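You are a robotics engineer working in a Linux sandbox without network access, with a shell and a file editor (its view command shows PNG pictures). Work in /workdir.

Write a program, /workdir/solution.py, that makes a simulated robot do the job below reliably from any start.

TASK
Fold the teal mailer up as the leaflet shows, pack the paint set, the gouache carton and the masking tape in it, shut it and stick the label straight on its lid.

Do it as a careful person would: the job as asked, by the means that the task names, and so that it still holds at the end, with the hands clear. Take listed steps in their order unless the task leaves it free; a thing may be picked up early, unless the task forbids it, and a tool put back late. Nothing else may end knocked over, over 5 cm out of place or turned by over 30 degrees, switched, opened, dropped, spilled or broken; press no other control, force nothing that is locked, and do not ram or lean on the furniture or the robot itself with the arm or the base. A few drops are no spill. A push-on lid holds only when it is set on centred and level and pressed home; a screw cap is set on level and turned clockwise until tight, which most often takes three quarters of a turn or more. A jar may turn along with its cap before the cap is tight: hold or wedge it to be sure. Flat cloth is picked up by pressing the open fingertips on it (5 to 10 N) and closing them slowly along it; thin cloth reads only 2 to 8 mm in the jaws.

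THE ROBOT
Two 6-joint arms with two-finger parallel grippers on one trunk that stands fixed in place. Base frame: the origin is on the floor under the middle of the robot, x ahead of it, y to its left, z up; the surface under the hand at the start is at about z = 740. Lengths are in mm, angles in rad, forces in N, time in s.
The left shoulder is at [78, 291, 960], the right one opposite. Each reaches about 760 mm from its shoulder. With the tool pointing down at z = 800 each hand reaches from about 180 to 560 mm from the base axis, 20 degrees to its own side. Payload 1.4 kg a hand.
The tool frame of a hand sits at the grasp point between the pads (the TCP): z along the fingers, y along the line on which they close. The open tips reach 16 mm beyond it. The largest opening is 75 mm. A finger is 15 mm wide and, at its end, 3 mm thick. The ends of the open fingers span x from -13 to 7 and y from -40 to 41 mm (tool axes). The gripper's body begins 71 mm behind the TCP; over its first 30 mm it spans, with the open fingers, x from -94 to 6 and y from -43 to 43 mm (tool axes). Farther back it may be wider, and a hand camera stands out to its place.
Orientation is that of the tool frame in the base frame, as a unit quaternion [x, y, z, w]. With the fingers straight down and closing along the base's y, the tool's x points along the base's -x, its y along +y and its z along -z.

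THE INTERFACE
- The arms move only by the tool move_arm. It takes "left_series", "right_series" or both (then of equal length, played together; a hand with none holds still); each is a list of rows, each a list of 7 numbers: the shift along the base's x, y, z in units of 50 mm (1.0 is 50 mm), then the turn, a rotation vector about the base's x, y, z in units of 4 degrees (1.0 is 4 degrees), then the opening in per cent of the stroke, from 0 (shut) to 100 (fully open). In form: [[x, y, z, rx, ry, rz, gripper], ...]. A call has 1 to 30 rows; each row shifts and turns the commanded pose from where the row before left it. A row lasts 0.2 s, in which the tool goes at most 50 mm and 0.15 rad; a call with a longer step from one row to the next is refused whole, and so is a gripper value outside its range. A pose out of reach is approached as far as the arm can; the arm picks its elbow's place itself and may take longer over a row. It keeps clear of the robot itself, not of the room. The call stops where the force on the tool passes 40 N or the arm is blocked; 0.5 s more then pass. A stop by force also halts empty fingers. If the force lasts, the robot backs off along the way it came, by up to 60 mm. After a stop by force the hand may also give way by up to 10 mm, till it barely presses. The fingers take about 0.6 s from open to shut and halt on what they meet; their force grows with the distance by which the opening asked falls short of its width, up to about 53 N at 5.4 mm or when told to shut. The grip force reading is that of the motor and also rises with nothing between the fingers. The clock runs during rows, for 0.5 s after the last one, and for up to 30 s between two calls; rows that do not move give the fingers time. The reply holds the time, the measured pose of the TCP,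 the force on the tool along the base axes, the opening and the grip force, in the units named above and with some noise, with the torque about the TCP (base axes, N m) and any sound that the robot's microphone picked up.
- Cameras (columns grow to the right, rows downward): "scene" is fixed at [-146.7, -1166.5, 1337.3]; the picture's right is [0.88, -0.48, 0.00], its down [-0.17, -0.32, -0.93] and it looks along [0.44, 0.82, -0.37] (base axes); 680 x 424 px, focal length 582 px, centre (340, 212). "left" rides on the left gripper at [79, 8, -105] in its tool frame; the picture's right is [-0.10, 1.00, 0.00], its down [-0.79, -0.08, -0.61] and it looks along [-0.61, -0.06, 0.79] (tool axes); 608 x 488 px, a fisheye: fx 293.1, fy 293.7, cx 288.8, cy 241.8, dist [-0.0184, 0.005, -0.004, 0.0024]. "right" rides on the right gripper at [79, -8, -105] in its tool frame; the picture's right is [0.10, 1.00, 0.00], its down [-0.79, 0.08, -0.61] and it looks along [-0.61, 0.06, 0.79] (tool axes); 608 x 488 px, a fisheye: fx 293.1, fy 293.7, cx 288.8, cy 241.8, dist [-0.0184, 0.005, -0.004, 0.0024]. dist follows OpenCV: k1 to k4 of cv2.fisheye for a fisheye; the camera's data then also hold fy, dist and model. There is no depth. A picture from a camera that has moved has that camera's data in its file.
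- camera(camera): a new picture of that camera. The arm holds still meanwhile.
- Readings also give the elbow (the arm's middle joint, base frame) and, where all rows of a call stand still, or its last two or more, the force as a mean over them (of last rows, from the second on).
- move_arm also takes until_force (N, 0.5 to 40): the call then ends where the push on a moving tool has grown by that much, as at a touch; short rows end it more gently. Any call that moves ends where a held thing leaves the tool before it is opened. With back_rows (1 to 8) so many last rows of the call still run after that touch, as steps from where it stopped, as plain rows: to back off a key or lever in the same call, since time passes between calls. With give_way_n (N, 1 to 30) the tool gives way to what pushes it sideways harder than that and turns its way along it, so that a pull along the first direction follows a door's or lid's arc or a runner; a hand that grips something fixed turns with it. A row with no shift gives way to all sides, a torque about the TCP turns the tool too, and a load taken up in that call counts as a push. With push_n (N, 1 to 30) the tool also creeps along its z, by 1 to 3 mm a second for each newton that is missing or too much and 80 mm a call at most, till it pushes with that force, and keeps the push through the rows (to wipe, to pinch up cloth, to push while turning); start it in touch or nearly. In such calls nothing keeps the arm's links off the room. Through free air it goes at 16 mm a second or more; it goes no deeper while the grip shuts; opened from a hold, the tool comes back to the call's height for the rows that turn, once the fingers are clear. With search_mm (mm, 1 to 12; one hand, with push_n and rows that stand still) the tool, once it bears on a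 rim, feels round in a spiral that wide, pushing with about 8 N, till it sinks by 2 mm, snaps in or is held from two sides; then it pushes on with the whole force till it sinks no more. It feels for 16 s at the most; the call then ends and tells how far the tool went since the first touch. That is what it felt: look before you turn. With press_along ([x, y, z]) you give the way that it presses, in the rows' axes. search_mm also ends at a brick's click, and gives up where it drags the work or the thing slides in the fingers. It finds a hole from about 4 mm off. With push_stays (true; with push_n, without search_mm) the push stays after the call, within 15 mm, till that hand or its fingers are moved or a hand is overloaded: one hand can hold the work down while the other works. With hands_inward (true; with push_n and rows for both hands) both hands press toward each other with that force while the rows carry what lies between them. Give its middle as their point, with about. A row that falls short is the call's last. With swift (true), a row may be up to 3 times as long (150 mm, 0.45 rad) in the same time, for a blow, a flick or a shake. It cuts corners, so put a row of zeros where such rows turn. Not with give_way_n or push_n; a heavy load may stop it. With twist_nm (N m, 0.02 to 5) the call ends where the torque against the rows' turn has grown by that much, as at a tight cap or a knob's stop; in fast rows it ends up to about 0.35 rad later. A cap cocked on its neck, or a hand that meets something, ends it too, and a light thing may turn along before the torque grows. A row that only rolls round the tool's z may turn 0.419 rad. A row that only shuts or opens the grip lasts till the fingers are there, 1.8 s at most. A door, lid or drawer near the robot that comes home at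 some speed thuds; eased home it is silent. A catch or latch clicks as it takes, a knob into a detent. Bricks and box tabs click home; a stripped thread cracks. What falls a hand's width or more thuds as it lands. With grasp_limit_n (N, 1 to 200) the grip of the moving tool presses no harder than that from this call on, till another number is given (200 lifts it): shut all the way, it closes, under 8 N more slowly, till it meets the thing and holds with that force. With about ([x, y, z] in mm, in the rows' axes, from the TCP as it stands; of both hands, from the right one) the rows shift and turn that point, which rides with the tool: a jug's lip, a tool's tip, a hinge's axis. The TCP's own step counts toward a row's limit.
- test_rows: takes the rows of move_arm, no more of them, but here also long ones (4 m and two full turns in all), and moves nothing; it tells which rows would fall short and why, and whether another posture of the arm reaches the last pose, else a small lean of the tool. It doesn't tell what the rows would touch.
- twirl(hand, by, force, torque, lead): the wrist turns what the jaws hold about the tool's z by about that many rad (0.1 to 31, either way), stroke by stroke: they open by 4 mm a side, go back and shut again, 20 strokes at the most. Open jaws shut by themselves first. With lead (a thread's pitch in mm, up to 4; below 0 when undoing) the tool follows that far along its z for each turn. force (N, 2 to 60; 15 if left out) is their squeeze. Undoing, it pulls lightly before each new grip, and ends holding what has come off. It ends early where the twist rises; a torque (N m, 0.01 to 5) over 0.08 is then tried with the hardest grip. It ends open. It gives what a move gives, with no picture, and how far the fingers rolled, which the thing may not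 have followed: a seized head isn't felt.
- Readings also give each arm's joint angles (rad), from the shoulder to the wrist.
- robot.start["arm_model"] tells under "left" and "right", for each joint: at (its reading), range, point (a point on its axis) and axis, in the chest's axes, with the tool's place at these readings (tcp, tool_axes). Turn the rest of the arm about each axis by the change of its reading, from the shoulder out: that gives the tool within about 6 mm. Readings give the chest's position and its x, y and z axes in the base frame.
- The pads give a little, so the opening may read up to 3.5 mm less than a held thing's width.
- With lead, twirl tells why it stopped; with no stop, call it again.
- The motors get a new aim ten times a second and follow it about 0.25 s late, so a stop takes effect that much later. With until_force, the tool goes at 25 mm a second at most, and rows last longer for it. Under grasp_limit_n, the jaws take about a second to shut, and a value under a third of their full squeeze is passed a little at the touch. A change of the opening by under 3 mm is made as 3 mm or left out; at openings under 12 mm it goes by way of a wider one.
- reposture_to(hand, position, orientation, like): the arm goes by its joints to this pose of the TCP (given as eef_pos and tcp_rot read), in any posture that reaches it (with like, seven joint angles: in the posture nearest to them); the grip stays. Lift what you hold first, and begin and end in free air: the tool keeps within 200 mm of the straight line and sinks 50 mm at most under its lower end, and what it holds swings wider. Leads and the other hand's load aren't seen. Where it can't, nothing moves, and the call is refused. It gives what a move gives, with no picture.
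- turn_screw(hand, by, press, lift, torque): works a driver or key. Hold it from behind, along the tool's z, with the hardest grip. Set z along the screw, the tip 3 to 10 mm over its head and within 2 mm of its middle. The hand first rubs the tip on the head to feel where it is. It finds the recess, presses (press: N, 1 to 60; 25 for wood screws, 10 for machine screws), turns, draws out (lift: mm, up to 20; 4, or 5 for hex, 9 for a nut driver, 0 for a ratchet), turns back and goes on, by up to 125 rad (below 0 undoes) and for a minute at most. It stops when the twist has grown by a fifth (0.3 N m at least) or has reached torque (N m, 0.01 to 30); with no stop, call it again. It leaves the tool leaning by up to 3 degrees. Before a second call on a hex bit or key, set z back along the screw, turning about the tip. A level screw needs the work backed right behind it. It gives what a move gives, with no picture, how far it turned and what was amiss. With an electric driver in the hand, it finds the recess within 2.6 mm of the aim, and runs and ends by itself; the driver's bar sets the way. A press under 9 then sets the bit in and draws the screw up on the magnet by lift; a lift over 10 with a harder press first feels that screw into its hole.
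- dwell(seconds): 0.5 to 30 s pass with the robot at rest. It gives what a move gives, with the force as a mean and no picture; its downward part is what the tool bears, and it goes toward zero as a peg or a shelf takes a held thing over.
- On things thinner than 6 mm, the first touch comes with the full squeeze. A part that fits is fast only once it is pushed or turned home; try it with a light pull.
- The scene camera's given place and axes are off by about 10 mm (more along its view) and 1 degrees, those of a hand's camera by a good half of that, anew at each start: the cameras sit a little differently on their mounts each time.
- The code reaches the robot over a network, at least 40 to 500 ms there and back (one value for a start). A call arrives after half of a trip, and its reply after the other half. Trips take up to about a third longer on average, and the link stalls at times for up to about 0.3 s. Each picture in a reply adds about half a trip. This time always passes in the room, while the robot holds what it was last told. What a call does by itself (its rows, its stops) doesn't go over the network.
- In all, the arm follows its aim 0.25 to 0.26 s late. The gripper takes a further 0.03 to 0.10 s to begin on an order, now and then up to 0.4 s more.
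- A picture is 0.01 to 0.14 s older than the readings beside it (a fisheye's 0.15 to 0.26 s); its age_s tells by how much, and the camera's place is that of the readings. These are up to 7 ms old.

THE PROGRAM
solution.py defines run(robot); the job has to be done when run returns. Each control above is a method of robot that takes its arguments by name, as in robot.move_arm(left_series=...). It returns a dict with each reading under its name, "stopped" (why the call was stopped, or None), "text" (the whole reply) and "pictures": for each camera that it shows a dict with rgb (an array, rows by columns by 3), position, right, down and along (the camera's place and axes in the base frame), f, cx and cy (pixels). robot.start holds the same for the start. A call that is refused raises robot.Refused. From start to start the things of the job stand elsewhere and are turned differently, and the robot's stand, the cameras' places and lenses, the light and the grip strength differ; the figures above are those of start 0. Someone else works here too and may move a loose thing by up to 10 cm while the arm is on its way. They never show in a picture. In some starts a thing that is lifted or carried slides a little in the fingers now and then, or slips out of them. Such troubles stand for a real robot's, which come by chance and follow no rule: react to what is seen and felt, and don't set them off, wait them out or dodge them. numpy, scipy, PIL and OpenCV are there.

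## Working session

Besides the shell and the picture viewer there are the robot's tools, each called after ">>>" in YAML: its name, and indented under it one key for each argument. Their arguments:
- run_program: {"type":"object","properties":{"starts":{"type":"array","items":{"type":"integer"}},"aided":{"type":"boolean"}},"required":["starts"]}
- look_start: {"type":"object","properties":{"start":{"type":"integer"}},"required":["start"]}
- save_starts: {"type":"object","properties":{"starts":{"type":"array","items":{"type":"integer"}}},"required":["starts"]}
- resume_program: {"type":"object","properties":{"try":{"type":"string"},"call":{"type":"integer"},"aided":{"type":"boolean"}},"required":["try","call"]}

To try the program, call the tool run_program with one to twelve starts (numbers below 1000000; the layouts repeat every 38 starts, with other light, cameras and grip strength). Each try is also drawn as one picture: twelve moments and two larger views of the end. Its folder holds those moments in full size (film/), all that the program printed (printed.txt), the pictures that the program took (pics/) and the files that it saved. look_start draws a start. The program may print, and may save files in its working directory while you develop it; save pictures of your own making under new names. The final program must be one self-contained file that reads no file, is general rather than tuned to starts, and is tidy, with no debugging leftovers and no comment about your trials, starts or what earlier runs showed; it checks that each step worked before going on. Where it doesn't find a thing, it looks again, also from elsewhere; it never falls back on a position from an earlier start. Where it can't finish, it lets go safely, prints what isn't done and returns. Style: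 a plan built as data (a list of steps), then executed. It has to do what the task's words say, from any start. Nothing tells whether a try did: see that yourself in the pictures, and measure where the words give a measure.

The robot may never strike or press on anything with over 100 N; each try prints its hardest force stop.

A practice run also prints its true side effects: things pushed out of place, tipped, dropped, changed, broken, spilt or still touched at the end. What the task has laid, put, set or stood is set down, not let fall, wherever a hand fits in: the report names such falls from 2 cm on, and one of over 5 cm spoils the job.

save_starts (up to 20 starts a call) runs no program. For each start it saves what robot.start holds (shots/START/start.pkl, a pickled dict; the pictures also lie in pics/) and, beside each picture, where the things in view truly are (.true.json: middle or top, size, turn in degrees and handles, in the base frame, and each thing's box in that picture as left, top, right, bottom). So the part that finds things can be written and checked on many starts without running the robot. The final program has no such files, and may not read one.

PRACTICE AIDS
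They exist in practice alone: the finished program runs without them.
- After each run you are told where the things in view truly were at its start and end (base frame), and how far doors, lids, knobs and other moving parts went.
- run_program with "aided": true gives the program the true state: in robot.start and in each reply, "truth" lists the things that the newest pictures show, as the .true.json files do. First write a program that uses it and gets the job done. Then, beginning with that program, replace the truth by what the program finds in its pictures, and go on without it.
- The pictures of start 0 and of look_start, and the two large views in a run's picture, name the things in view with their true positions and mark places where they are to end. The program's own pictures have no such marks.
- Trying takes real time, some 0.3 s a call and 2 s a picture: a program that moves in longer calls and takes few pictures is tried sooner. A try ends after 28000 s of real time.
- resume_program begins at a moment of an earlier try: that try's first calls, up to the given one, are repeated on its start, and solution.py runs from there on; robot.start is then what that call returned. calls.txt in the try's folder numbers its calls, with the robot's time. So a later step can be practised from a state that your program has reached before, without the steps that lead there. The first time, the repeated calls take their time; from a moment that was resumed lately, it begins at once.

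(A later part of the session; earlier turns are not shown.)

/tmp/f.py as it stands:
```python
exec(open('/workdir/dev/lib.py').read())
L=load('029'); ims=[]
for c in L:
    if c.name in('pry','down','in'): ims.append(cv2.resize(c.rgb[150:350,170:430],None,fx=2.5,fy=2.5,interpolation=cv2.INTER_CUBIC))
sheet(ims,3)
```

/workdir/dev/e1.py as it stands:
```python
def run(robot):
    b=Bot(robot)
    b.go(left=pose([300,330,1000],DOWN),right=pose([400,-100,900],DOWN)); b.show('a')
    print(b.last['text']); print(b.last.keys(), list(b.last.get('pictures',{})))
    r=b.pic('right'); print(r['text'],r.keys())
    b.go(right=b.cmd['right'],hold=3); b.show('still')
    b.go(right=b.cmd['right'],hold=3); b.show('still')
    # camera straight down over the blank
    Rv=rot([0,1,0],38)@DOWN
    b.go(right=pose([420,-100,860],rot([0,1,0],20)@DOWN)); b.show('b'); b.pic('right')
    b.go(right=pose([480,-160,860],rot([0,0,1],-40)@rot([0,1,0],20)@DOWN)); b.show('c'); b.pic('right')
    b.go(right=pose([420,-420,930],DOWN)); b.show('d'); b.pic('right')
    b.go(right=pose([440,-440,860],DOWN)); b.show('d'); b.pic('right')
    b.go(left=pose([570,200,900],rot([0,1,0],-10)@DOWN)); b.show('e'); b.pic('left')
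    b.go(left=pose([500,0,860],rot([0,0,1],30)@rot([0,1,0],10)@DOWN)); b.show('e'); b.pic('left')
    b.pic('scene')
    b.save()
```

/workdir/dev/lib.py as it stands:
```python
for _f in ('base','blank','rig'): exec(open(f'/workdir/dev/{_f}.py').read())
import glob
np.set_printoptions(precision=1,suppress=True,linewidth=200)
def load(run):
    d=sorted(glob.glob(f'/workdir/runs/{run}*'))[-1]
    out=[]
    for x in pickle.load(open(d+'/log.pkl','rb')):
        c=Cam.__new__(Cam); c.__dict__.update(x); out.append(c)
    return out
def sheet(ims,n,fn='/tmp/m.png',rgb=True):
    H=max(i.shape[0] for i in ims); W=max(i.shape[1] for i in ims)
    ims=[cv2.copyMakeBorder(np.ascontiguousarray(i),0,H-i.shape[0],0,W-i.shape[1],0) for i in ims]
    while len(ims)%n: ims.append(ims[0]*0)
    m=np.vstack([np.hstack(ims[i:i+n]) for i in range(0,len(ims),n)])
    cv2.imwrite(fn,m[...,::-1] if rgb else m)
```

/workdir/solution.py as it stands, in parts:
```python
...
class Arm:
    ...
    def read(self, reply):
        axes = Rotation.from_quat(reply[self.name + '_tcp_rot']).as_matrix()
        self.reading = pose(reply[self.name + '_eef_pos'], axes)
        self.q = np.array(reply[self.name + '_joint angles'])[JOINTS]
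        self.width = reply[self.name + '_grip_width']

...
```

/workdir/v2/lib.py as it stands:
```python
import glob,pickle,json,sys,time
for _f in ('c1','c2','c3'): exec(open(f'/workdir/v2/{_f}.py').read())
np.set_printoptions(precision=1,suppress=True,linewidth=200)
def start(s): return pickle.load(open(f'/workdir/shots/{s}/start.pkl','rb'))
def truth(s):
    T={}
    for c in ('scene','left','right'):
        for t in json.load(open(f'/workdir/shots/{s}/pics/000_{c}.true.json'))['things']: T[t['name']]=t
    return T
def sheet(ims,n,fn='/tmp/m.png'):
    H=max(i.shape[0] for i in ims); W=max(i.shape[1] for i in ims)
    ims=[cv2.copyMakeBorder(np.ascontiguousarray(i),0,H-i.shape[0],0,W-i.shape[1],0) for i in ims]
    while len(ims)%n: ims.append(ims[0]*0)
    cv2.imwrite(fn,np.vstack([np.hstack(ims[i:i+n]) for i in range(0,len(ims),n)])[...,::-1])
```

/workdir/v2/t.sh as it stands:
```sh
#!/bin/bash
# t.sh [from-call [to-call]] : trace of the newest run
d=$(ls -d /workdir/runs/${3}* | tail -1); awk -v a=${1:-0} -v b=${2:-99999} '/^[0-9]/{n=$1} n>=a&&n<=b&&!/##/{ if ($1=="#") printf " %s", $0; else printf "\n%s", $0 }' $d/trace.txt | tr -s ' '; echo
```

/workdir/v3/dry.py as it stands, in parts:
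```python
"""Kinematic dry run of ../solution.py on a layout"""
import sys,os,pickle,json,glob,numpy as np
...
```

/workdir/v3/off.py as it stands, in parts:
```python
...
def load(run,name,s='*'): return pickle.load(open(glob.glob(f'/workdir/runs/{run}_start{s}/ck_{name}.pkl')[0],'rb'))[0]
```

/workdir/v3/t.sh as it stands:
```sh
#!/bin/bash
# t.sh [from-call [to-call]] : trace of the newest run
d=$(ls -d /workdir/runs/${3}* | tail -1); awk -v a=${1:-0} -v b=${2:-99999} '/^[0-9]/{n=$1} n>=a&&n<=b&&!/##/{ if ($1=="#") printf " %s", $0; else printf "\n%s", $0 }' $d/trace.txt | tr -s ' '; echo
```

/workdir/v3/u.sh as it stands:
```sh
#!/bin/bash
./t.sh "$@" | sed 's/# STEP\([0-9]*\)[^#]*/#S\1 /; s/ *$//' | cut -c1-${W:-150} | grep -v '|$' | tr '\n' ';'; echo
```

```bash
cd /workdir/v3 && cat e1.py
```

```text
# ---------------------------------------------------------------- the job

class Job:
    """All that is known about the robot and the things."""

    def __init__(self, robot):
        self.rig, self.mailer = Rig(robot), Mailer()
        self.goods = {thing.name: thing for thing in (
            Thing('gouache carton', (92, 28, 22), 0, 'blue', 8), Thing('paint set', (72, 54, 21), 3, 'red', 22),
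            Thing('masking tape', (50, 50, 19), 25, 'yellow', 8))}
        self.label = Thing('label', (80, 66, 0), 0, 'white')
        self.calibrated, self.room, self.stations, self.work_area = False, None, {}, None

    def hands(self, side):
        """The hand on this side of the mailer and the other one, in a frame that has that side at +x."""
        near, far = self.rig.arms[::-side]
        return Hand(self.rig, near, self.mailer, side), Hand(self.rig, far, self.mailer, side)

    def retire(self, arm, end, over=150):
        if not agree(arm.goal(), end, 25, 5):
            self.rig.travel(arm, [shifted(arm.goal(), Z * max(0, TABLE + over - arm.goal()[2, 3])), end])

    def park(self, arm):
        self.retire(arm, pose([270, arm.side * 330, TABLE + 220], aim(0, 0, 180)))

    def stand_by(self, arm, offset=ZERO):
        """Takes a hand to its side of the mailer, from where its camera looks at it."""
        x, y = np.clip(self.mailer.frame[:2, 3], [320, -110], [430, 110])
        askew = np.interp(arm.side * (yaw_of(self.mailer.frame) + 90), [0, 10, 30], [0, 35, 0])
        arm.grip = 0
        self.retire(arm, pose([x - 30 - askew, y + arm.side * 190, TABLE + 215] + offset, aim(-65 * arm.side, 22, 180)))

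    def sight(self, arm, *free):
        """Finds the mailer and the angles of some creases with one hand's camera; gives the picture."""
        for offset in ZERO, np.array([-30, 0, 70]), np.array([20, arm.side * 80, 50]):
            self.stand_by(arm, offset)
            picture = self.rig.look(arm)
            if self.mailer.locate(picture, free):
                return picture
        raise Trouble('the mailer is not to be made out')

    def let_go(self):
        """Brings both hands to safety, whatever they were doing; goods in the jaws are first set down."""
        for arm in sorted(self.rig.arms, key=lambda arm: arm.push[2] < -5):
            hand = Hand(self.rig, arm, Place(on_table(0, 0, 0)))
            with suppress(Trouble):
                hand.move(hand.local(arm.now()), step=8)
                if arm.holding and arm.width > 15:
                    p, R = hand.goal()
                    hand.move((p * [1, 1, 0] + Z * 8, R), step=5, until_force=8)
            arm.holding = False
            with suppress(Trouble):
                hand.move(hand.goal(), grip=min(arm.width + 25 * (arm.width > arm.grip + 0.6), OPEN), rest=3)
            with suppress(Trouble):
                hand.withdraw(55 * (hand.tip()[2] < 200))
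            with suppress(Trouble):
                self.park(arm)


# ---------------------------------------------------------------- getting ready

def calibrate(job):
    """Fits the kinematics of both arms to views of the blank from many postures."""
    rig, mailer, survey = job.rig, job.mailer, Survey(job.rig)

    def view(arm):
        picture = rig.look(arm)
        frame, _, camera = fit_borders(picture, find_blank(picture), {}, (), (15, 3), (30, 20, 12, 6, 3, 2))
        found, shown = agreement(picture, camera, {}, 2)
        if found > max(70, 0.7 * shown):
            slack = 15 if survey.count(arm) >= 3 else 70
            moved = mailer.frame is None or norm(apply(frame, RIM) - apply(mailer.frame, RIM), axis=1).max() > slack
            mailer.frame = survey.add(arm, camera, frame, moved)

    for arm, other in (rig.arms, rig.arms[::-1]):
        job.park(other)
        for (toward, tilt, camera), (out, inward, up) in SURVEY_VIEWS:
            middle = on_table(400, 0, 0)[:3, 3] if mailer.frame is None else apply(mailer.frame, Y * 40)
            middle[:2] = np.clip(middle[:2], [340, -130], [440, 130])
            way = heading(middle - shoulder(arm))
            T = pose(middle + bearing(way) * out + bearing(way - 90 * arm.side) * inward + Z * up,
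                     aim(way - arm.side * toward, tilt, way - arm.side * camera))
            for _ in range(10):
                if arm.leeway(T) < 0.15:
                    T = shifted(T, -15 * bearing(way))
            rig.travel(arm, [T])
            view(arm)
        if survey.count(arm) < 6:
            raise Trouble(f'the {arm.name} camera does not show the blank')
        survey.trim(arm)
    job.calibrated = True


def lookouts(arm):
    """Poses from which a hand's camera overlooks its half of the table."""
    for x, y, z in (290, 120, 290), (280, 340, 290), (290, 550, 290), (400, 450, 270), (410, 230, 270), (410, 60, 270):
        yield pose([x, y * arm.side, TABLE + z], aim(0, 3, 180))


def spy(job, thing, picture, level=0):
    """Looks for one of the goods or for the label on its feeder in a picture."""
    if thing is not job.label:
        frame = find_thing(picture, thing, level, lambda x, y: 120 < x < 760 and -300 < y < 680)
    else:
        frame = find_thing(picture, thing, LABEL_HEIGHT, lambda x, y: 150 < x < 700 and -660 < y < -100)
        if frame is not None:
            def brightness(frame):
                return np.median(picture.sample(picture.project(apply(frame, area(-45, 45, 50, 95)))[None]))

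            frame = min(thing.alike(frame), key=brightness)
            if brightness(frame) > 0.6 * picture.sample(picture.project(frame[:3, 3])[None, None]).max() + 25:
                frame = None
    if frame is not None:
        thing.frame = frame
    return frame is not None


def search(job, arm, things, least=0):
    """Looks from one lookout after another till it has seen these things; gives the pictures."""
    pictures, missing, arm.grip = [], set(things), 0
    for T in lookouts(arm):
        job.rig.cross(arm, T) if not pictures else job.rig.travel(arm, [T])
        pictures.append(job.rig.look(arm))
        missing -= {thing for thing in things if spy(job, thing, pictures[-1])}
        if not missing and len(pictures) >= least:
            return pictures
    raise Trouble('not to be seen: ' + ', '.join(thing.name for thing in missing))


def look_round(job):
    """Maps the table, finds the goods and the label, and chooses the mailer's stations."""
    rig, goods = job.rig, list(job.goods.values())
    pictures = search(job, rig.right, [job.label], 3)
    job.park(rig.right)
    pictures += search(job, rig.left, goods, 3)
    loose = [job.mailer.points()] + [apply(thing.frame, block(*thing.size + 30)) for thing in goods]
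    job.room = Room(pictures, loose, apply(job.label.frame, FEEDER))
    job.stations = {name: job.room.station(*needs) for name, needs in
                    (('sideways', SIDEWAYS), ('facing', FACING), ('closing', CLOSING))}
    sideways, facing, _ = job.stations.values()
    disc = block(430, 430, 0, 215)
    job.work_area = Clearance(covered_by(
        np.r_[apply(sideways, np.r_[RIM, disc, area(-40, 50, 260, 315)]), apply(facing, np.r_[disc, area(-255, 0, -60, 90)])]))
```

```bash
cd /workdir/v3 && W=200 ./u.sh 495 570 143 | cut -c1-6000; ls /workdir/runs/144_start11 /workdir/runs/144_start11/film | head -80; python3 - <<'E'
import json,glob
f=glob.glob('/workdir/shots/11/pics/*scene*.true.json')
print(f)
for t in json.load(open(f[0])) if isinstance(json.load(open(f[0])),list) else json.load(open(f[0])).values():
    if 'label' in str(t)[:200]: print(t)
E
```

```text
;495 R 176,-58,199 e-1,0,-2 w0 | 310,18,-3,z75,t0 # SEE -3,2,-0 li=105/90 fl=114/89 #S21 # SEE 7,5,2 li=105/90 fl=114/89 # ACT 21 stick_label;498 R 366,32,163 e1,-0,-2 w0 | 310,18,-3,z75,t0 # SPY label 3,-1,-0;500 R 326,-53,95 e-0,-1,-2 w44 | 310,18,-3,z75,t0;501 R 329,-20,80 e0,1,-1 w44 | 310,18,-3,z75,t0;502 R 328,-19,84 e-1,2,3 w0 | 308,15,0,z81,t32;503 R 329,-16,93 e-1,5,12 f0,0,3 w0 | 310,22,-5,z86,t11;504 R 329,-21,139 e-0,0,-1 w0 | 311,16,-5,z121,t35 # SEE 7,5,2 li=127/90 fl=114/89;506 R 26,-17,110 e0,-3,-4 w0 | 11,6,-1,z92,t38;507 L -61,-1,80 e1,-1,2 w75 | 11,5,0,z91,t41;508 L -60,0,76 e2,0,2 w75 | 11,5,0,z91,t41;509 L -62,0,66 e0,0,6 f0,0,-6 w75 | li=91 11,5,0,z91,t41;510 R 25,-22,71 e-1,-0,-2 w0 | fl=88 10,5,-3,z67,t10 # SEE 3,1,0 li=127/91 fl=114/88 # LAB 16,3,-1 true 10,5,-3,z67,t10;512 R 12,-19,71 e-2,1,-2 w0 | -8,2,-2,z67,t9 # SEE 3,1,0 li=127/91 fl=114/88 # LAB -2,-1,-4 true -8,2,-2,z67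,t9;514 R 16,-16,73 e-1,2,-0 w0 | -7,2,2,z67,t10 # SEE 3,1,0 li=127/91 fl=114/88 # LAB -1,0,0 true -7,2,2,z67,t10;516 L -57,2,75 e1,-0,-1 w75 | li=84 fl=95 @=(413,-2,741,-82,0) -8,1,2,z69,t6;517 L -56,4,80 e2,2,4 w0 | -8,1,2,z69,t6;518 L -23,19,77 e1,1,3 w0 | -8,1,2,z69,t6;519 L -22,19,66 e2,1,6 f0,0,-6 w0 | li=91 fl=89 -8,1,2,z66,t17;520 L -22,18,76 e2,0,0 w0 | -8,1,2,z66,t15;521 L -23,18,75 e1,-0,-1 w0 | -8,1,2,z66,t15;522 L 0,24,77 e0,2,3 w0 | -8,1,2,z66,t15;523 L 2,24,70 e2,2,10 f0,0,-6 w0 | li=86 fl=94 -8,1,2,z67,t3;524 R 17,-15,72 e-1,3,-3 w10 !li,Tr | li=88 fl=92 @=(412,-2,741,-82,0) -7,1,1,z66,t1;525 R 47,-46,95 e-1,1,-1 w10 | -7,1,1,z60,t1;526 R 66,-64,109 e-2,2,-1 w10 | -7,1,1,z59,t1;527 R 302,-185,203 e-1,1,-2 w10 | li=89 fl=90 -7,1,1,z58,t0;528 L 0,22,76 e0,-0,-0 w0 | li=73 fl=101 -7,3,1,z73,t16;529 L 26,21,76 e0,1,2 w0 | -7,3,1,z73,t16;530 L 29,22,68 e3,2,8 f0,0,-6 w0 | li=89 fl=90 -6,1,1,z58,t0;531 L 27,20,77 e1,-0,1 w0 | li=74 fl=101 -7,3,1,z72,t15;532 L 31,-10,81 e5,10,7 w0 | li=75 fl=100 @=(403,-5,741,-85,0) -7,4,1,z71,t14;533 L 31,-12,66 e5,8,6 f0,0,-6 w0 | li=91 fl=90 -7,1,1,z56,t2;534 L 28,-20,77 e2,-0,1 w0 | -7,1,1,z56,t2;535 L 1,-1,76 e1,-1,2 w0 | -7,1,1,z56,t2;536 L -0,0,66 e-0,0,6 f0,0,-6 w0 | fl=89 -7,1,1,z56,t2;537 L -1,1,78 e-1,1,2 w0 | -7,1,1,z56,t2;538 L -26,-20,73 e0,-0,-1 w0 | -7,1,1,z56,t2;539 L -27,-20,65 e-1,0,5 f0,0,-6 w0 | -7,1,1,z56,t2;540 L -25,-19,77 e1,1,1 w0 | -7,1,1,z56,t2;541 L -26,21,77 e0,1,3 w0 | -7,1,1,z56,t2;542 L -27,21,66 e-1,1,6 f0,0,-6 w0 | fl=88 -7,1,1,z56,t2;543 L -26,21,78 e0,1,2 w0 | -7,1,1,z56,t2;544 L -187,-0,203 e0,-1,1 w0 | -7,1,1,z56,t2 # SEE 2,1,-0 li=127/91 fl=114/88 # ACT 21 stick_label;546 R 364,77,167 e0,2,2 w0 | -7,1,1,z56,t2;548 R 101,-120,273 e-1,0,-2 w0 | -7,1,1,z56,t2;550 R 320,-147,274 e-0,3,-1 w0 |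 -7,1,1,z56,t2;552 R 531,-157,275 e-0,1,-0 w0 | -7,1,1,z56,t2;554 R 439,-39,255 e-2,1,0 w0 | -7,1,1,z56,t2;556 R 219,-10,255 e-3,1,0 w0 | -7,1,1,z56,t2;558 R 52,4,255 e-0,-1,0 w0 | -7,1,1,z56,t2;560 L -190,1,204 e-0,1,1 w0 | -7,1,1,z56,t2;561 L -190,1,205 e-0,1,2 w0 | -7,1,1,z56,t2;562 L -190,1,205 e-0,1,2 w0 | -7,1,1,z56,t2;563 L -348,-102,206 e-1,1,1 w0 | -7,1,1,z56,t2;564 R 52,4,255 e-0,0,-1 w0 | -7,1,1,z56,t2;565 R 51,4,255 e-0,1,-0 w0 | -7,1,1,z56,t2;566 R 51,4,255 e-0,1,-0 w0 | -7,1,1,z56,t2;567 R 308,-161,204 e-1,-1,-1 w0 | -7,1,1,z56,t2;568 L -185,-8,205 e1,1,3 w0 | -7,1,1,z56,t2 # SEE 3,0,-0 li=127/91 fl=114/88;570 L -186,-8,207 e1,1,3 w0 | -7,1,1,z56,t2;
/workdir/runs/144_start11:
calls.txt
ck_16.0.pkl
ck_16.1.pkl
ck_17.0.pkl
ck_17.1.pkl
ck_18.0.pkl
ck_18.1.pkl
ck_19.0.pkl
ck_19.1.pkl
ck_20.0.pkl
ck_20.1.pkl
ck_21.0.pkl
ck_21.1.pkl
ck_21.2.pkl
cks.txt
film
film.png
pics
pics.pkl
printed.txt
solution.py
trace.txt

/workdir/runs/144_start11/film:
00_833s.png
01_877s.png
02_877s.png
03_924s.png
04_973s.png
05_973s.png
06_1024s.png
07_1024s.png
08_1081s.png
09_1138s.png
10_1138s.png
11_1192s.png
['/workdir/shots/11/pics/000_scene.true.json']
```

```bash
cd /workdir/v3 && python3 - <<'E'
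import json,glob
d=json.load(open('/workdir/shots/11/pics/000_scene.true.json'))
print(type(d), list(d)[:5] if isinstance(d,dict) else len(d))
L=d if isinstance(d,list) else [x for v in d.values() if isinstance(v,list) for x in v]
for t in L:
    if 'label' in str(t.get('name')): print(t)
E
cat off.py; ls /workdir/runs/144_start11/pics | tail -12
```

```text
<class 'dict'> ['time_s', 'things']
{'name': 'label', 'centre': [473.0, -305.0, 815.0], 'size': [80.0, 66.0, 0.0], 'yaw': -85.0, 'tilt': 0, 'foot_top_z': [815.0, 816.0], 'box': [427, 176, 458, 189]}
{'name': 'label feeder', 'centre': [523.0, -301.0, 777.0], 'size': [120.0, 118.0, 75.0], 'yaw': -85.0, 'tilt': 0, 'foot_top_z': [740.0, 815.0], 'box': [398, 170, 452, 213]}
import glob,pickle,json,sys,time,os
os.makedirs('/tmp/dry',exist_ok=True); os.chdir('/tmp/dry')
for _f in sorted(glob.glob('/workdir/v3/[cde][0-9].py'))+['/workdir/v3/dbg.py']: exec(compile(open(_f).read(),_f,'exec'))
def start(s): return pickle.load(open(f'/workdir/shots/{s}/start.pkl','rb'))
def truth(s):
    T={}
    for c in ('scene','left','right'):
        for t in json.load(open(f'/workdir/shots/{s}/pics/000_{c}.true.json'))['things']: T[t['name']]=t
    return T
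def sheet(ims,n,fn='/tmp/m.png'):
    H=max(i.shape[0] for i in ims); W=max(i.shape[1] for i in ims)
    ims=[cv2.copyMakeBorder(np.ascontiguousarray(i),0,H-i.shape[0],0,W-i.shape[1],0) for i in ims]
    while len(ims)%n: ims.append(ims[0]*0)
    cv2.imwrite(fn,np.vstack([np.hstack(ims[i:i+n]) for i in range(0,len(ims),n)])[...,::-1])
import itertools
ST=start(13); RIG=Rig(type('R',(),{'start':ST}))
def hands(F,side=1):
    m=Mailer(); m.frame=F; near,far=RIG.arms[::-side]
    return Hand(RIG,near,m,side),Hand(RIG,far,m,side)
def st(h,p,R,f=(0,0,0),pt=TIP,w=0,q=None):
    """margin, balls, guard, body gap, tool pose in the (mirrored) mailer frame, q"""
    a=h.arm; h.work_with(pt); T=h.pose(np.array(p,float),R); q,e=a.solve(T,a.rest if q is None else q)
    qc=q+a.point_jacobian(q).T@(h.axes()@np.array(f,float))*(1+FLEX)/STIFFNESS
    m=-e/100 if e>1 else min(min((x-a.limits[0]).min(),(a.limits[1]-x).min(),x[2]-.45) for x in (q,qc))
    B=balls(a,qc); body=np.where(B[:,2]-B[:,3]<860,B[:,0]-B[:,3]-168,99).min()
    return dict(m=m,B=balls(a,q),G=guard(a,qc),body=body,T=pose(np.array(p,float)-R@pt,R),q=q,w=w)
def cl(s,A,skip=25):
    c=clear(s['T'],s['w'],A,skip,99); return min([(v,k) for k,v in c.items()]+[(99,'')])
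def path(h,stops):
    """stops: (angles,p,R,f,pt,w)"""
    out=[]; q=None
    for A,*x in stops: s=st(h,*x,q=q); q=s['q']; s['A']=A; out.append(s)
    return out
def report(P,skip=25): return dict(m=round(min(s['m'] for s in P),2),body=round(min(s['body'] for s in P)),cl=[cl(s,s['A'],skip) for s in P])
def pair(s,P): return min(apart(s['T'],s['w'],x['T'],x['w']) for x in P),min(gap(s['G'],x['G']) for x in P)
def search(cases,p,f,tilts=(0,15,30,45,55),towards=range(0,360,20),cams=range(0,360,45),n=6,pt=TIP,w=0,skip=25):
    """cases: (hand, path of the other hand)"""
    out=[]
    for tilt in tilts:
        for to in (towards if tilt else [0]):
            for cam in cams:
                R=aim(to,tilt,to+cam); s=dict(T=pose(np.array(p,float)-R@pt,R),w=w)
                c=min(cl(s,x['A'],skip) for x in cases[0][1][::2]+cases[0][1][-1:])
                if c[0]<3: continue
                r=[]
                for h,P in cases:
                    s=st(h,p,R,f,pt,w); r.append((s['m'],s['body'],*pair(s,P)))
                    if s['m']<.08: break
                r=np.min(r,0)
                if r[0]>=.08: out.append((min(r[1]+10,r[2],r[3],c[0]+8,40)+10*min(r[0],.5),(to,tilt,(to+cam)%360),r.round(2).tolist(),c))
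    for x in sorted(out,key=lambda x:-x[0])[:n]: print(round(x[0]),x[1],'m%.2f body%.0f gap%.0f guard%.0f'%tuple(x[2]),x[3])
def face(name,A,x,r,off=-3):
    """a point off the outer face of a panel (flat coordinates) and its normal"""
    P=panel_pose(name,A); return apply(P,[x,r,off]),P[:3,2]
def pics(run,s='*'):
    out=pickle.load(open(glob.glob(f'/workdir/runs/{run}_start{s}/pics.pkl')[0],'rb'))
    for d in out: d['p']=Picture.__new__(Picture); d['p'].__dict__.update(d['data'])
    for d in out:
        if d['p'].rgb.ndim<3: d['p'].rgb=cv2.imdecode(d['p'].rgb,1)[...,::-1].copy()
    return out
def load(run,name,s='*'): return pickle.load(open(glob.glob(f'/workdir/runs/{run}_start{s}/ck_{name}.pkl')[0],'rb'))[0]
551_right.json
551_right.png
552_left.json
552_left.png
555_right.json
555_right.png
586_left.json
586_left.png
589_right.json
589_right.png
620_left.json
620_left.png
```

```bash
cd /workdir/v3 && python3 - <<'E'
import cv2,numpy as np
a=cv2.imread('/workdir/runs/144_start11/pics/555_right.png'); b=cv2.imread('/workdir/runs/144_start11/film/09_1138s.png'); print(a.shape,b.shape)
s=cv2.imread('/workdir/shots/11/pics/000_scene.png')[140:240,370:490]; s=cv2.resize(s,None,fx=4.88,fy=4.88,interpolation=cv2.INTER_CUBIC)
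cv2.imwrite('/tmp/m.png',np.hstack([a,s[:488]]))
E
grep -n "label\|Label" /workdir/v2/*.py | head -40; ls /workdir/runs | wc -l
```

```text
(488, 608, 3) (400, 640, 3)
/workdir/v2/c1.py:1:"""Folds a roll-end mailer, packs it, shuts it and labels it.
/workdir/v2/x29.py:4:    t=SPY.things['label']; F=j.gauge@on_table(*t['centre'][:2],t['yaw']); h=Hand(rig,rig.right,Thing(F)); L=Hand(rig,rig.left,Thing(F))
/workdir/v2/x30.py:4:    t=SPY.things['label']; F=j.gauge@on_table(*t['centre'][:2],t['yaw']); h=Hand(rig,rig.right,Thing(F)); first=200
/workdir/v2/x32.py:3:    rig=j.rig; t=SPY.things['label']; F=j.gauge@on_table(*t['centre'][:2],t['yaw']); h=Hand(rig,rig.right,Thing(F)); b=LR(0,bend,1)[:,2]
/workdir/v2/y1.py:271:def lab(): t=SPY.things['label']; note('label',t['centre'],t['yaw'],t.get('tilt'),t['size'],t['foot_top_z'])
/workdir/v2/y1.py:272:def lab(): t=SPY.things['label']; f=SPY.things['label feeder']; note('label',t['centre'],t['yaw'],t.get('tilt'),t['foot_top_z'],'feeder',f['centre'],f['tilt'],SPY.last.get('right_force'))
/workdir/v2/y1.py:277:    rig=j.rig; t=SPY.things['label']; F=j.gauge@on_table(*t['centre'][:2],t['yaw']); h=Hand(rig,rig.right,Thing(F))
/workdir/v2/y1.py:285:    t=SPY.things['label']; f=SPY.things['label feeder']; c=apply(inv(F)@JOB.gauge,t['centre']) if F is not None else t['centre']
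/workdir/v2/y1.py:288:    rig=j.rig; t=SPY.things['label']; F=j.gauge@on_table(*t['centre'][:2],t['yaw']); h=Hand(rig,rig.right,Thing(F)); b=LR(0,bend,1)[:,2]
166
```

View /tmp/m.png

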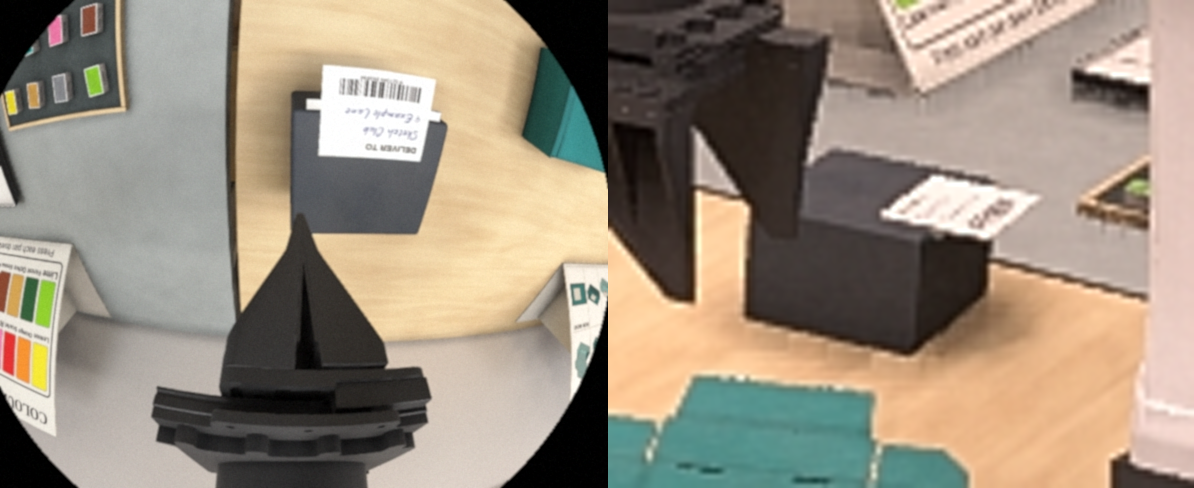

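```bash
cd /workdir/v2; sed -n 268,320p y1.py | cut -c1-260; for f in x29 x30 x31 x32; do echo "== $f"; cat $f.py | cut -c1-260; done
```

```text
    h.move(lidat(90,r=80),lidat(80,r=80),lidat(65,r=80),lidat(50,r=80),step=6,rest=5); h.withdraw(60)
def LR(az,pitch,roll):
    z=bearing(90+az)*cos(pitch)-Z*sin(pitch); x=roll*unit(np.cross(z,Z)); return np.c_[x,np.cross(z,x),z]
def lab(): t=SPY.things['label']; note('label',t['centre'],t['yaw'],t.get('tilt'),t['size'],t['foot_top_z'])
def lab(): t=SPY.things['label']; f=SPY.things['label feeder']; note('label',t['centre'],t['yaw'],t.get('tilt'),t['foot_top_z'],'feeder',f['centre'],f['tilt'],SPY.last.get('right_force'))
def LR2(az,bend,roll): return turn(X,-bend)@LR(az,0,roll)
def tabgrip(bend,az=28,x=12,d=9,z=75,roll=-1):
    return np.array([x,-11,z])-d*LR(0,bend,1)[:,2],LR2(az,bend,roll)
def peel(j,bend):
    rig=j.rig; t=SPY.things['label']; F=j.gauge@on_table(*t['centre'][:2],t['yaw']); h=Hand(rig,rig.right,Thing(F))
    p,R=tabgrip(bend); h.go(*tabgrip(bend,d=49),200,back=0,grip=40); h.move((p,R),step=8,rest=2); h.move((p,R),grip=0,rest=6); z=h.tip()[2]; lab(); ck('pinched')
    for tw in (12,16,20,24):
        h.move((p,turn(Y,-tw)@R),step=30,rest=2); note(tw,SPY.last['right_ft_torque']); lab(); h.move((p,R,3*Z),rest=2); lab()
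        if h.tip()[2]-z>7 or 'DRY' in globals(): break
    else: raise Trouble('stuck')
    h.move((p+Z*60,R)); lab()
def lab(F=None):
    t=SPY.things['label']; f=SPY.things['label feeder']; c=apply(inv(F)@JOB.gauge,t['centre']) if F is not None else t['centre']
    note('lab',c,round(t['yaw']-(yaw_of(inv(JOB.gauge)@F) if F is not None else 0)),'t',t.get('tilt'),np.array(t['foot_top_z'])-740,'fd',f['centre'][2],f['tilt'])
def peel(j,bend,az=35,x=15,roll=-1,tws=(9,13,17,21)):
    rig=j.rig; t=SPY.things['label']; F=j.gauge@on_table(*t['centre'][:2],t['yaw']); h=Hand(rig,rig.right,Thing(F)); b=LR(0,bend,1)[:,2]
    p,R=tabgrip(bend,az,x,roll=roll); h.go(p-b*40,turn(b,roll*tws[0])@R,200,back=0,grip=40)
    for tw in tws:
        Rt=turn(b,roll*tw)@R
        h.move((p,Rt),step=8,rest=2); h.move((p,Rt),grip=0,rest=6); z=h.tip()[2]; note(tw,SPY.last['right_ft_torque']); lab(F); h.move((p,Rt,3*Z),rest=2); lab(F)
        if h.tip()[2]-z>7 or 'DRY' in globals(): break
        h.move((p,Rt),rest=1); h.move((p,Rt),grip=20,rest=3)
    else: raise Trouble('stuck')
    h.move((p+Z*60,R),step=8,rest=2); lab(F)
def lay(j,bend,az,x,d,roll=-1):
    rig=j.rig; h,L=j.hands(1); F=j.mailer.frame
    def at(phi,up=0):
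        p,R=tabgrip(bend,az,x,d,58.5,roll); return p+[0,44*(1-cos(phi)),44*sin(phi)+up],R
    h.go(*at(bend,30),130,back=0); lab(F)
    L.go(np.array([-130,10,100.]),aim(0,35,180),150,back=0,grip=75); rig.look(rig.left); rig.look(rig.right); ck('over')
    for s in ((bend,12),(bend,4),(bend,0),(bend*.66,),(bend*.4,)):
        h.move(at(*s),step=4,rest=1); lab(F)
    rig.look(rig.left); rig.look(rig.right); ck('laid')
== x29
exec(open('/workdir/v2/y1.py').read())
def experiment(robot):
    j=begin(robot,'105','parked'); rig=j.rig
    t=SPY.things['label']; F=j.gauge@on_table(*t['centre'][:2],t['yaw']); h=Hand(rig,rig.right,Thing(F)); L=Hand(rig,rig.left,Thing(F))
    R=LR(0,30,-1); p=np.array([0,-24,82.]); j.lab=(F,p,R)
    h.go(p-R[:,2]*50,R,200,back=0,grip=30)
    L.go(np.array([-190,10,135.]),aim(-15,25,165),200,back=0,grip=75)
    h.move((p,R),step=8,rest=2); lab()
    h.move((p,R),grip=0,rest=6); rig.look(rig.left); lab(); ck('pinched')
    for f in ((0,0,1),(0,0,2),(0,0,3),(0,0,4),(0,0,6),(0,0,8)):
        h.move((p,R,np.array(f,float)),step=4,rest=3); lab()
        if norm(h.tip()-p)>35: break
    rig.look(rig.left); ck('a')
== x30
exec(open('/workdir/v2/y1.py').read())
def experiment(robot):
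    j=begin(robot,'050','cal'); rig=j.rig; j.gauge=j.mailer.frame@inv(true_frame()); j.park(rig.left); j.park(rig.right)
    t=SPY.things['label']; F=j.gauge@on_table(*t['centre'][:2],t['yaw']); h=Hand(rig,rig.right,Thing(F)); first=200
    for az,bend,roll,d in ((30,45,-1,9),(40,32,-1,9),(15,22,-1,9),(40,15,-1,9)):
        R=LR2(az,bend,roll); b=-LR(0,bend,1)[:,2]; p=np.array([0,-11,75.])+d*b; note(az,bend,roll)
        h.go(p+b*40,R,first,back=0,grip=44 if bend>30 else 30); first=0
        h.move((p,R),step=8,rest=2); h.move((p,R),grip=0,rest=6); z=h.tip()[2]
        for tw in (-6,-12,-18,8):
            h.move((p,turn(b,-tw)@R,3*Z),step=8,rest=3); note(tw,SPY.last['right_ft_torque'],SPY.last['right_grip_force']); lab()
            if h.tip()[2]-z>7: ck('a'); rig.look(rig.right); return
        h.move((p,R),rest=1); h.move((p,R),grip=30,rest=3); h.move((p+b*40,R),step=5,rest=1)
== x31
exec(open('/workdir/v2/y1.py').read())
def experiment(robot):
    j=begin(robot,'105','parked'); rig=j.rig; peel(j,35); ck('free'); cheat(); h,L=j.hands(1)
    h.go(*tabgrip(30,z=115),130,back=0); lab()
    L.go(np.array([-150,10,100.]),aim(0,25,180),150,back=0,grip=75); rig.look(rig.left); rig.look(rig.right); ck('over')
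    for z in (95,85,76,68,62):
        h.move(tabgrip(30,z=z),step=4,rest=2); rig.look(rig.left); lab()
    ck('laid')
== x32
exec(open('/workdir/v2/y1.py').read())
def peel(j,bend,az=35,x=15,d=9,roll=-1,tws=(9,13,17,21)):
    rig=j.rig; t=SPY.things['label']; F=j.gauge@on_table(*t['centre'][:2],t['yaw']); h=Hand(rig,rig.right,Thing(F)); b=LR(0,bend,1)[:,2]
    p,R=tabgrip(bend,az,x,d,roll=roll); h.go(p-b*40,turn(b,roll*tws[0])@R,200,back=0,grip=44)
    for tw in tws:
        Rt=turn(b,roll*tw)@R
        h.move((p,Rt),step=8,rest=2); h.move((p,Rt),grip=0,rest=6); z=h.tip()[2]; note(tw,SPY.last['right_ft_torque'],h.tip()); lab(F); h.move((p,Rt,3*Z),rest=2); lab(F)
        if h.tip()[2]-z>7 or 'DRY' in globals(): break
        h.move((p,Rt),rest=1); h.move((p,Rt),grip=20,rest=3)
    else: raise Trouble('stuck')
    h.move((p+Z*60,R),step=8,rest=2); lab(F)
def experiment(robot):
    j=begin(robot,'105','parked'); rig=j.rig; peel(j,28,35,26,12); ck('free'); cheat(); lay(j,28,35,26,12)
```

```bash
cd /workdir/runs; grep -l "feeder\|label\|lab " 1[012]*/trace.txt 0[89]*/trace.txt 2>/dev/null | tr '\n' ' '; for r in 116 117 118 119 120 121 122 123 124 125; do echo "== $r"; head -c 700 $r*/printed.txt; done
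```

```text
106_start11/trace.txt 107_start11/trace.txt 108_start11/trace.txt 109_start11/trace.txt 110_start11/trace.txt 111_start11/trace.txt 112_start11/trace.txt 113_start11/trace.txt 114_start11/trace.txt 115_start11/trace.txt 116_start11/trace.txt 117_start11/trace.txt 118_start11/trace.txt 119_start11/trace.txt 120_start11/trace.txt 121_start11/trace.txt 122_start11/trace.txt 123_start11/trace.txt 124_start11/trace.txt 125_start11/trace.txt 127_start0/trace.txt 127_start10/trace.txt 127_start11/trace.txt 127_start13/trace.txt 127_start16/trace.txt 127_start25/trace.txt 127_start33/trace.txt 127_start6/trace.txt 128_start11/trace.txt 128_start13/trace.txt 129_start11/trace.txt == 116
CK a 71 t148 @=(424,25,741,-67,0)
END 71 t148 @=(424,25,741,-67,0) []
== 117
CK a 67 t147 @=(424,25,741,-67,0)
END 68 t147 @=(424,25,741,-67,0) []
== 118
END 60 t135 @=(424,25,741,-67,0) []
== 119
CK a 85 t188 @=(424,25,741,-67,0)
END 86 t188 @=(424,25,741,-67,0) []
== 120
CK a 48 t108 @=(424,25,741,-67,0)
END 49 t108 @=(424,25,741,-67,0) []
== 121
CK pinched 421 t922 Il=86 Tl=93 Ol=90 FEl=90 BEl=90 FEr=90 Wl=98 fr=89 ba=91 Or=90 li=90 BEr=90 Tr=83 Wr=92 Ir=96 fl=89 @=(391,29,741,-90,0)
CK free 424 t926 Il=86 Tl=93 Ol=90 FEl=90 BEl=90 FEr=90 Wl=98 fr=89 ba=91 Or=90 li=90 BEr=90 Tr=83 Wr=92 Ir=96 fl=89 @=(391,29,741,-90,0)
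CK over 428 t934 Il=86 Tl=93 Ol=90 FEl=90 BEl=90 FEr=90 Wl=98 fr=89 ba=91 Or=90 li=90 BEr=90 Tr=83 Wr=92 Ir=96 fl=89 @=(391,29,741,-90,0)
CK laid 438 t944 Il=86 Tl=93 Ol=90 FEl=90 BEl=90 FEr=90 Wl=98 fr=89 ba=91 Or=90 li=88 BEr=90 Tr=83 Wr=92 Ir=96 fl=92 @=(391,29,741,-90,0)
END 438 t944 Il=86 Tl=93 Ol=90 FEl=90 BEl=90 FEr=90 Wl=98 fr=89 ba=91 Or=90 li=88 BEr=90 Tr=83 Wr=92 Ir=96 fl=92 @=(391,29,741,-90,0) []
== 122
CK free 423 t926 Il=86 Tl=93 Ol=90 FEl=90 BEl=90 FEr=90 Wl=98 fr=89 ba=91 Or=90 li=90 BEr=90 Tr=83 Wr=92 Ir=96 fl=89 @=(391,29,741,-90,0)
CK over 427 t934 Il=86 Tl=93 Ol=90 FEl=90 BEl=90 FEr=90 Wl=98 fr=89 ba=91 Or=90 li=90 BEr=90 Tr=83 Wr=92 Ir=96 fl=89 @=(391,29,741,-90,0)
END 427 t934 Il=86 Tl=93 Ol=90 FEl=90 BEl=90 FEr=90 Wl=98 fr=89 ba=91 Or=90 li=90 BEr=90 Tr=83 Wr=92 Ir=96 fl=89 @=(391,29,741,-90,0) []
== 123
END 438 t948 Il=86 Tl=93 Ol=90 FEl=90 BEl=90 FEr=90 Wl=98 fr=89 ba=91 Or=90 li=90 BEr=90 Tr=83 Wr=92 Ir=96 fl=89 @=(391,29,741,-90,0) []
== 124
CK free 423 t926 Il=86 Tl=93 Ol=90 FEl=90 BEl=90 FEr=90 Wl=98 fr=89 ba=91 Or=90 li=90 BEr=90 Tr=83 Wr=92 Ir=96 fl=89 @=(391,29,741,-90,0)
CK over 427 t934 Il=86 Tl=93 Ol=90 FEl=90 BEl=90 FEr=90 Wl=98 fr=89 ba=91 Or=90 li=90 BEr=90 Tr=83 Wr=92 Ir=96 fl=89 @=(391,29,741,-90,0)
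CK laid 434 t941 Il=86 Tl=93 Ol=90 FEl=90 BEl=90 FEr=90 Wl=98 fr=89 ba=91 Or=90 li=80 BEr=90 Tr=83 Wr=92 Ir=96 fl=98 @=(391,29,741,-90,0)
END 434 t941 Il=86 Tl=93 Ol=90 FEl=90 BEl=90 FEr=90 Wl=98 fr=89 ba=91 Or=90 li=80 BEr=90 Tr=83 Wr=92 Ir=96 fl=98 @=(391,29,741,-90,0) []
== 125
CK laid 435 t945 Il=86 Tl=93 Ol=90 FEl=90 BEl=90 FEr=90 Wl=98 fr=89 ba=91 Or=90 li=91 BEr=90 Tr=83 Wr=92 Ir=96 fl=89 @=(389,28,741,-89,0)
CK pressed 439 t950 Il=86 Tl=93 Ol=90 FEl=90 BEl=90 FEr=90 Wl=98 fr=89 ba=91 Or=90 li=91 BEr=90 Tr=83 Wr=92 Ir=96 fl=90 @=(389,28,741,-89,0)
CK off 446 t958 Il=86 Tl=93 Ol=90 FEl=90 BEl=90 FEr=90 Wl=98 fr=89 ba=91 Or=90 li=91 BEr=90 Tr=83 Wr=92 Ir=96 fl=90 @=(389,28,741,-89,0)
END 446 t958 Il=86 Tl=93 Ol=90 FEl=90 BEl=90 FEr=90 Wl=98 fr=89 ba=91 Or=90 li=91 BEr=90 Tr=83 Wr=92 Ir=96 fl=90 @=(389,28,741,-89,0) []
```

```bash
cd /workdir/runs; for r in 106 107 108 109 110 111 112 113 114 115 116 117 118 119 120; do echo; echo "== $r"; python3 - $r <<'E'
import sys,glob,re
d=glob.glob(f'/workdir/runs/{sys.argv[1]}_*')[0]
s=open(d+'/solution.py').read(); i=s.rfind('def experiment'); 
print(' ;; '.join(l.strip() for l in s[i:].split('\n')[2:] if 'SPY.things' not in l)[:620])
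L=[re.sub(r'[\[\]\s]+',' ',l.replace('.0','').replace(',','').replace('# label','').replace('feeder','f')).strip() for l in open(d+'/trace.txt') if '# label' in l]
def c(l):
    t=l.split(); return f'{t[2]}t{t[4]}'+(f'/{t[11]}' if len(t)>11 and t[11]!='0' else '')
print('>>',' '.join(map(c,L)))
E
done
```

```text
== 106
R=LR(0,45,-1); p=np.array([0,-21,73.]) ;; h.go(p-R[:,2]*50,R,200,back=0,grip=44); rig.look(rig.right) ;; L.go(np.array([-170,-20,120.]),aim(0,35,180),200,back=0,grip=75) ;; h.move((p,R),step=8,rest=2); rig.look(rig.right); rig.look(rig.left); lab() ;; h.move((p,R),grip=0,rest=6); rig.look(rig.right); rig.look(rig.left); lab(); ck('pinched') ;; h.move((p+[0,3,25],R),step=5,rest=1); rig.look(rig.left); lab() ;; h.move((p+[0,3,70],R),step=5,rest=1); rig.look(rig.right); rig.look(rig.left); lab(); ck('lifted') ;; 
>> 815t0

== 107
R=LR(0,45,-1); p=np.array([0,-8,75.])-10*R[:,2]; j.lab=(F,p,R) ;; h.go(p-R[:,2]*50,R,200,back=0,grip=50) ;; L.go(np.array([-130,-70,90.]),aim(0,25,180),200,back=0,grip=75) ;; h.move((p,R),step=8,rest=2); rig.look(rig.left); lab() ;; h.move((p,R,ZERO,15),(p,R,ZERO,15),rest=3); rig.look(rig.left); lab() ;; h.move((p,R),grip=0,rest=6); rig.look(rig.right); rig.look(rig.left); lab(); ck('pinched') ;; h.move((p+[0,3,20],R),step=5,rest=1); rig.look(rig.left); lab() ;; h.move((p+[0,10,40],R),step=5,rest=1); rig.look(rig.left); lab() ;; h.move((p+[0,10,70],R),step=5,rest=1); rig.look(rig.right); rig.look(rig.left); lab()
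>> 815t0 816t0

== 108
R=LR(0,45,-1); p=np.array([0,-8,75.])-10*R[:,2]; j.lab=(F,p,R) ;; h.go(p-R[:,2]*50,R,200,back=0,grip=50) ;; L.go(np.array([-190,10,115.]),aim(-15,25,165),200,back=0,grip=75) ;; h.move((p,R),step=8,rest=2); rig.look(rig.left); lab() ;; h.move((p,R,ZERO,15),(p,R,ZERO,15),rest=3); rig.look(rig.left); lab() ;; try: h.move((p,R),grip=0,rest=6) ;; except Trouble as e: note(SPY.last["text"][:900]) ;; rig.look(rig.right); rig.look(rig.left); lab(); ck('pinched') ;; h.move((p+[0,3,20],R),step=5,rest=1); rig.look(rig.left); lab() ;; h.move((p+[0,10,40],R),step=5,rest=1); rig.look(rig.left); lab() ;; h.move((p+[0,10,70],R),
>> 815t0 819t0 823t0 824t0 824t0 839t9

== 109
for f in ((0,.5,1),(0,1,2),(0,1.5,3),(0,2,4),(0,2,5),(0,2,6),(0,2,8)): ;; h.move((p,R,np.array(f,float)),rest=4); lab() ;; if norm(h.tip()-p)>25: break ;; rig.look(rig.left); ck('a') ;; 
>> 823t0 823t0 823t0 823t0 823t0 823t0 823t0

== 110
for a,f in ((55,2),(65,3),(75,3),(85,4),(95,4),(95,8),(95,12),(95,16)): ;; R=LR(0,a,-1); h.move((c-8*R[:,2],R,-f*R[:,2]),step=8,rest=3); lab() ;; if norm(h.tip()-p)>25: break ;; rig.look(rig.left); ck('a') ;; 
>> 824t0 825t0 826t0 826t0 815t0 815t0

== 111
for a,f in ((35,1),(25,2),(25,3),(25,4),(25,6),(25,8),(25,10),(25,13)): ;; R=LR(0,a,-1); h.move((c-8*R[:,2],R,-f*Y),step=8,rest=3); lab() ;; if norm(h.tip()-p)>25: break ;; rig.look(rig.left); ck('a') ;; 
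>> 822t0 820t0 820t0 820t0 820t0 820t0 820t0 820t0

== 112
R=LR(0,30,-1); p=np.array([0,-26,78.]); j.lab=(F,p,R) ;; h.go(p-R[:,2]*50,R,200,back=0,grip=30) ;; L.go(np.array([-190,10,115.]),aim(-15,25,165),200,back=0,grip=75) ;; h.move((p,R),step=8,rest=2); lab() ;; h.move((p,R),grip=0,rest=6); rig.look(rig.left); lab(); ck('pinched') ;; for f in ((0,0,1),(0,0,2),(0,0,3),(0,0,4),(0,0,6),(0,0,8)): ;; h.move((p+[0,8,8],R,np.array(f,float)),step=4,rest=3); lab() ;; if norm(h.tip()-p)>35: break ;; rig.look(rig.left); ck('a') ;; 
>> 815t0

== 113
R=LR(0,30,-1); p=np.array([0,-24,82.]); j.lab=(F,p,R) ;; h.go(p-R[:,2]*50,R,200,back=0,grip=30) ;; L.go(np.array([-190,10,135.]),aim(-15,25,165),200,back=0,grip=75) ;; h.move((p,R),step=8,rest=2); lab() ;; h.move((p,R),grip=0,rest=6); rig.look(rig.left); lab(); ck('pinched') ;; for f in ((0,0,1),(0,0,2),(0,0,3),(0,0,4),(0,0,6),(0,0,8)): ;; h.move((p,R,np.array(f,float)),step=4,rest=3); lab() ;; if norm(h.tip()-p)>35: break ;; rig.look(rig.left); ck('a') ;; 
>> 815t0 821t0 821t0 821t0 821t0 821t0 821t0 821t0

== 114
R=LR(40,14,-1); p=np.array([18,-14,76.]); j.lab=(F,p,R) ;; h.go(p-R[:,2]*50,R,200,back=0,grip=30) ;; h.move((p,R),step=8,rest=2); lab(); rig.look(rig.right) ;; h.move((p,R),grip=0,rest=6); lab(); rig.look(rig.right); ck('pinched') ;; for f in ((0,0,3),(0,0,7),(0,-5,0),(0,-10,0),(0,-7,-7),(0,0,-10),(8,0,0),(0,8,3),(0,-16,-2),(0,-22,-4)): ;; h.move((p,R,np.array(f,float)),step=4,rest=3); lab() ;; if norm(h.tip()-p)>20: break ;; rig.look(rig.right); ck('a') ;; 
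>> 815t0 819t7 830t20 849t24

== 115
R=LR(0,45,-1); p=np.array([0,-11,75.])-8*R[:,2]; j.lab=(F,p,R) ;; h.go(p-R[:,2]*50,R,200,back=0,grip=44) ;; h.move((p,R),step=8,rest=2); lab() ;; h.move((p,R),grip=0,rest=6); lab(); rig.look(rig.right); ck('pinched') ;; for a,f in ((0,3),(0,7),(0,3),(5,3),(10,3),(15,3),(22,3),(30,3)): ;; h.move((p,turn(Y,a)@R,f*Z),step=8,rest=3); lab() ;; if norm(h.tip()-p)>10: break ;; rig.look(rig.right); ck('a') ;; 
>> 815t0 823t0 823t0 823t0 823t0 823t0 824t1/1 823t0 823t0 825t3/3

== 116
for az,pitch,x,d in ((0,45,0,4),(0,45,0,1),(0,24,0,3),(40,14,25,10),(40,14,22,7)): ;; R=LR(az,pitch,-1); p=np.array([x,-11,75.])-d*LR(0,pitch,-1)[:,2]; note(az,pitch,d) ;; h.go(p-R[:,2]*40,R,0 if az or d!=4 else 200,back=0,grip=44 if pitch>30 else 30) ;; h.move((p,R),step=8,rest=2) ;; try: h.move((p,R),grip=0,rest=6) ;; except Trouble: pass ;; h.move((p,R,3*Z),step=8,rest=3); lab(); rig.look(rig.right) ;; if h.tip()[2]-p[2]>7: break ;; h.move((p,R),rest=1); h.move((p,R),grip=30,rest=3); h.move((p-R[:,2]*40,R),step=5,rest=1); lab() ;; ck('a') ;; 
>> 823t0 815t0 823t0 815t0 820t0 815t0 825t13

== 117
for az,pitch,x,d in ((0,45,28,9),(15,45,0,9),(30,45,0,9),(40,35,0,9),(40,25,0,9),(20,17,0,9),(40,14,0,9)): ;; R=LR(az,pitch,-1); p=np.array([x,-11,75.])-d*LR(0,pitch*cos(az),-1)[:,2]; note(az,pitch,d) ;; h.go(p-R[:,2]*40,R,200*first,back=0,grip=44 if pitch>30 else 30); first=False ;; h.move((p,R),step=8,rest=2) ;; try: h.move((p,R),grip=0,rest=6) ;; except Trouble: pass ;; z=h.tip()[2]; h.move((p,R,4*Z),step=8,rest=3); lab() ;; if h.tip()[2]-z>7: break ;; h.move((p,R),rest=1); h.move((p,R),grip=30,rest=3); h.move((p-R[:,2]*40,R),step=5,rest=1) ;; ck('a'); rig.look(rig.right) ;; 
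>> 823t0 824t0 824t0 741t0

== 118
R=LR(0,35,-1); p=np.array([0,-11,75.])-8*R[:,2] ;; h.go(p-R[:,2]*40,R,200,back=0,grip=36); h.move((p,R),step=8,rest=2) ;; def test(name,*s,**k): ;; note(name); h.move(*s,step=8,rest=4,**k); lab() ;; if norm(h.tip()-p)>11: raise Trouble(name) ;; test('soft',(p,R),grip=0,grasp_limit_n=4); test('up',(p,R,3*Z)); test('up',(p,R,5*Z)); test('out',(p,R,-3*Y)) ;; test('hard',(p,R,4*Z),grasp_limit_n=200) ;; test('x',(p,R,5*X)); test('-x',(p,R,-5*X)); test('in',(p,R,5*Y)); test('down',(p,R,-5*Z)) ;; test('yaw',(p,turn(Z,8)@R,3*Z)); test('roll',(p,turn(Y,-10)@R,3*Z)); test('roll',(p,turn(Y,-20)@R,3*Z)) ;; test('back',(p,R,2
>> 822t0 822t0 822t0 822t0 822t0 822t0 822t0 822t0 822t0 822t0 822t0 822t0 822t0 820t0 822t0 822t0

== 119
for az,bend,roll,d in ((25,24,1,9),(15,45,-1,9),(28,45,-1,9),(42,45,-1,9),(42,30,-1,9),(42,20,-1,9)): ;; R=LR2(az,bend,roll); b=-LR(0,bend,1)[:,2]; p=np.array([0,-11,75.])+d*b; note(az,bend,roll) ;; h.go(p+b*40,R,first,back=0,grip=44 if bend>30 else 30); first=200*(roll>0) ;; h.move((p,R),step=8,rest=2) ;; try: h.move((p,R),grip=0,rest=6) ;; except Trouble: pass ;; z=h.tip()[2]; h.move((p,R,4*Z),step=8,rest=3); lab() ;; if h.tip()[2]-z>7: break ;; h.move((p,R),rest=1); h.move((p,R),grip=30,rest=3); h.move((p+b*40,R),step=5,rest=1) ;; ck('a'); rig.look(rig.right) ;; 
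>> 820t0 823t0 823t0 823t0 821t0 819t0

== 120
for az,bend,roll,d in ((30,45,-1,9),(40,32,-1,9),(15,22,-1,9),(40,15,-1,9)): ;; R=LR2(az,bend,roll); b=-LR(0,bend,1)[:,2]; p=np.array([0,-11,75.])+d*b; note(az,bend,roll) ;; h.go(p+b*40,R,first,back=0,grip=44 if bend>30 else 30); first=0 ;; h.move((p,R),step=8,rest=2); h.move((p,R),grip=0,rest=6); z=h.tip()[2] ;; for tw in (-6,-12,-18,8): ;; h.move((p,turn(b,-tw)@R,3*Z),step=8,rest=3); note(tw,SPY.last['right_ft_torque'],SPY.last['right_grip_force']); lab() ;; if h.tip()[2]-z>7: ck('a'); rig.look(rig.right); return ;; h.move((p,R),rest=1); h.move((p,R),grip=30,rest=3); h.move((p+b*40,R),step=5,rest=1) ;; 
>> 824t0 826t2/2 828t28
```

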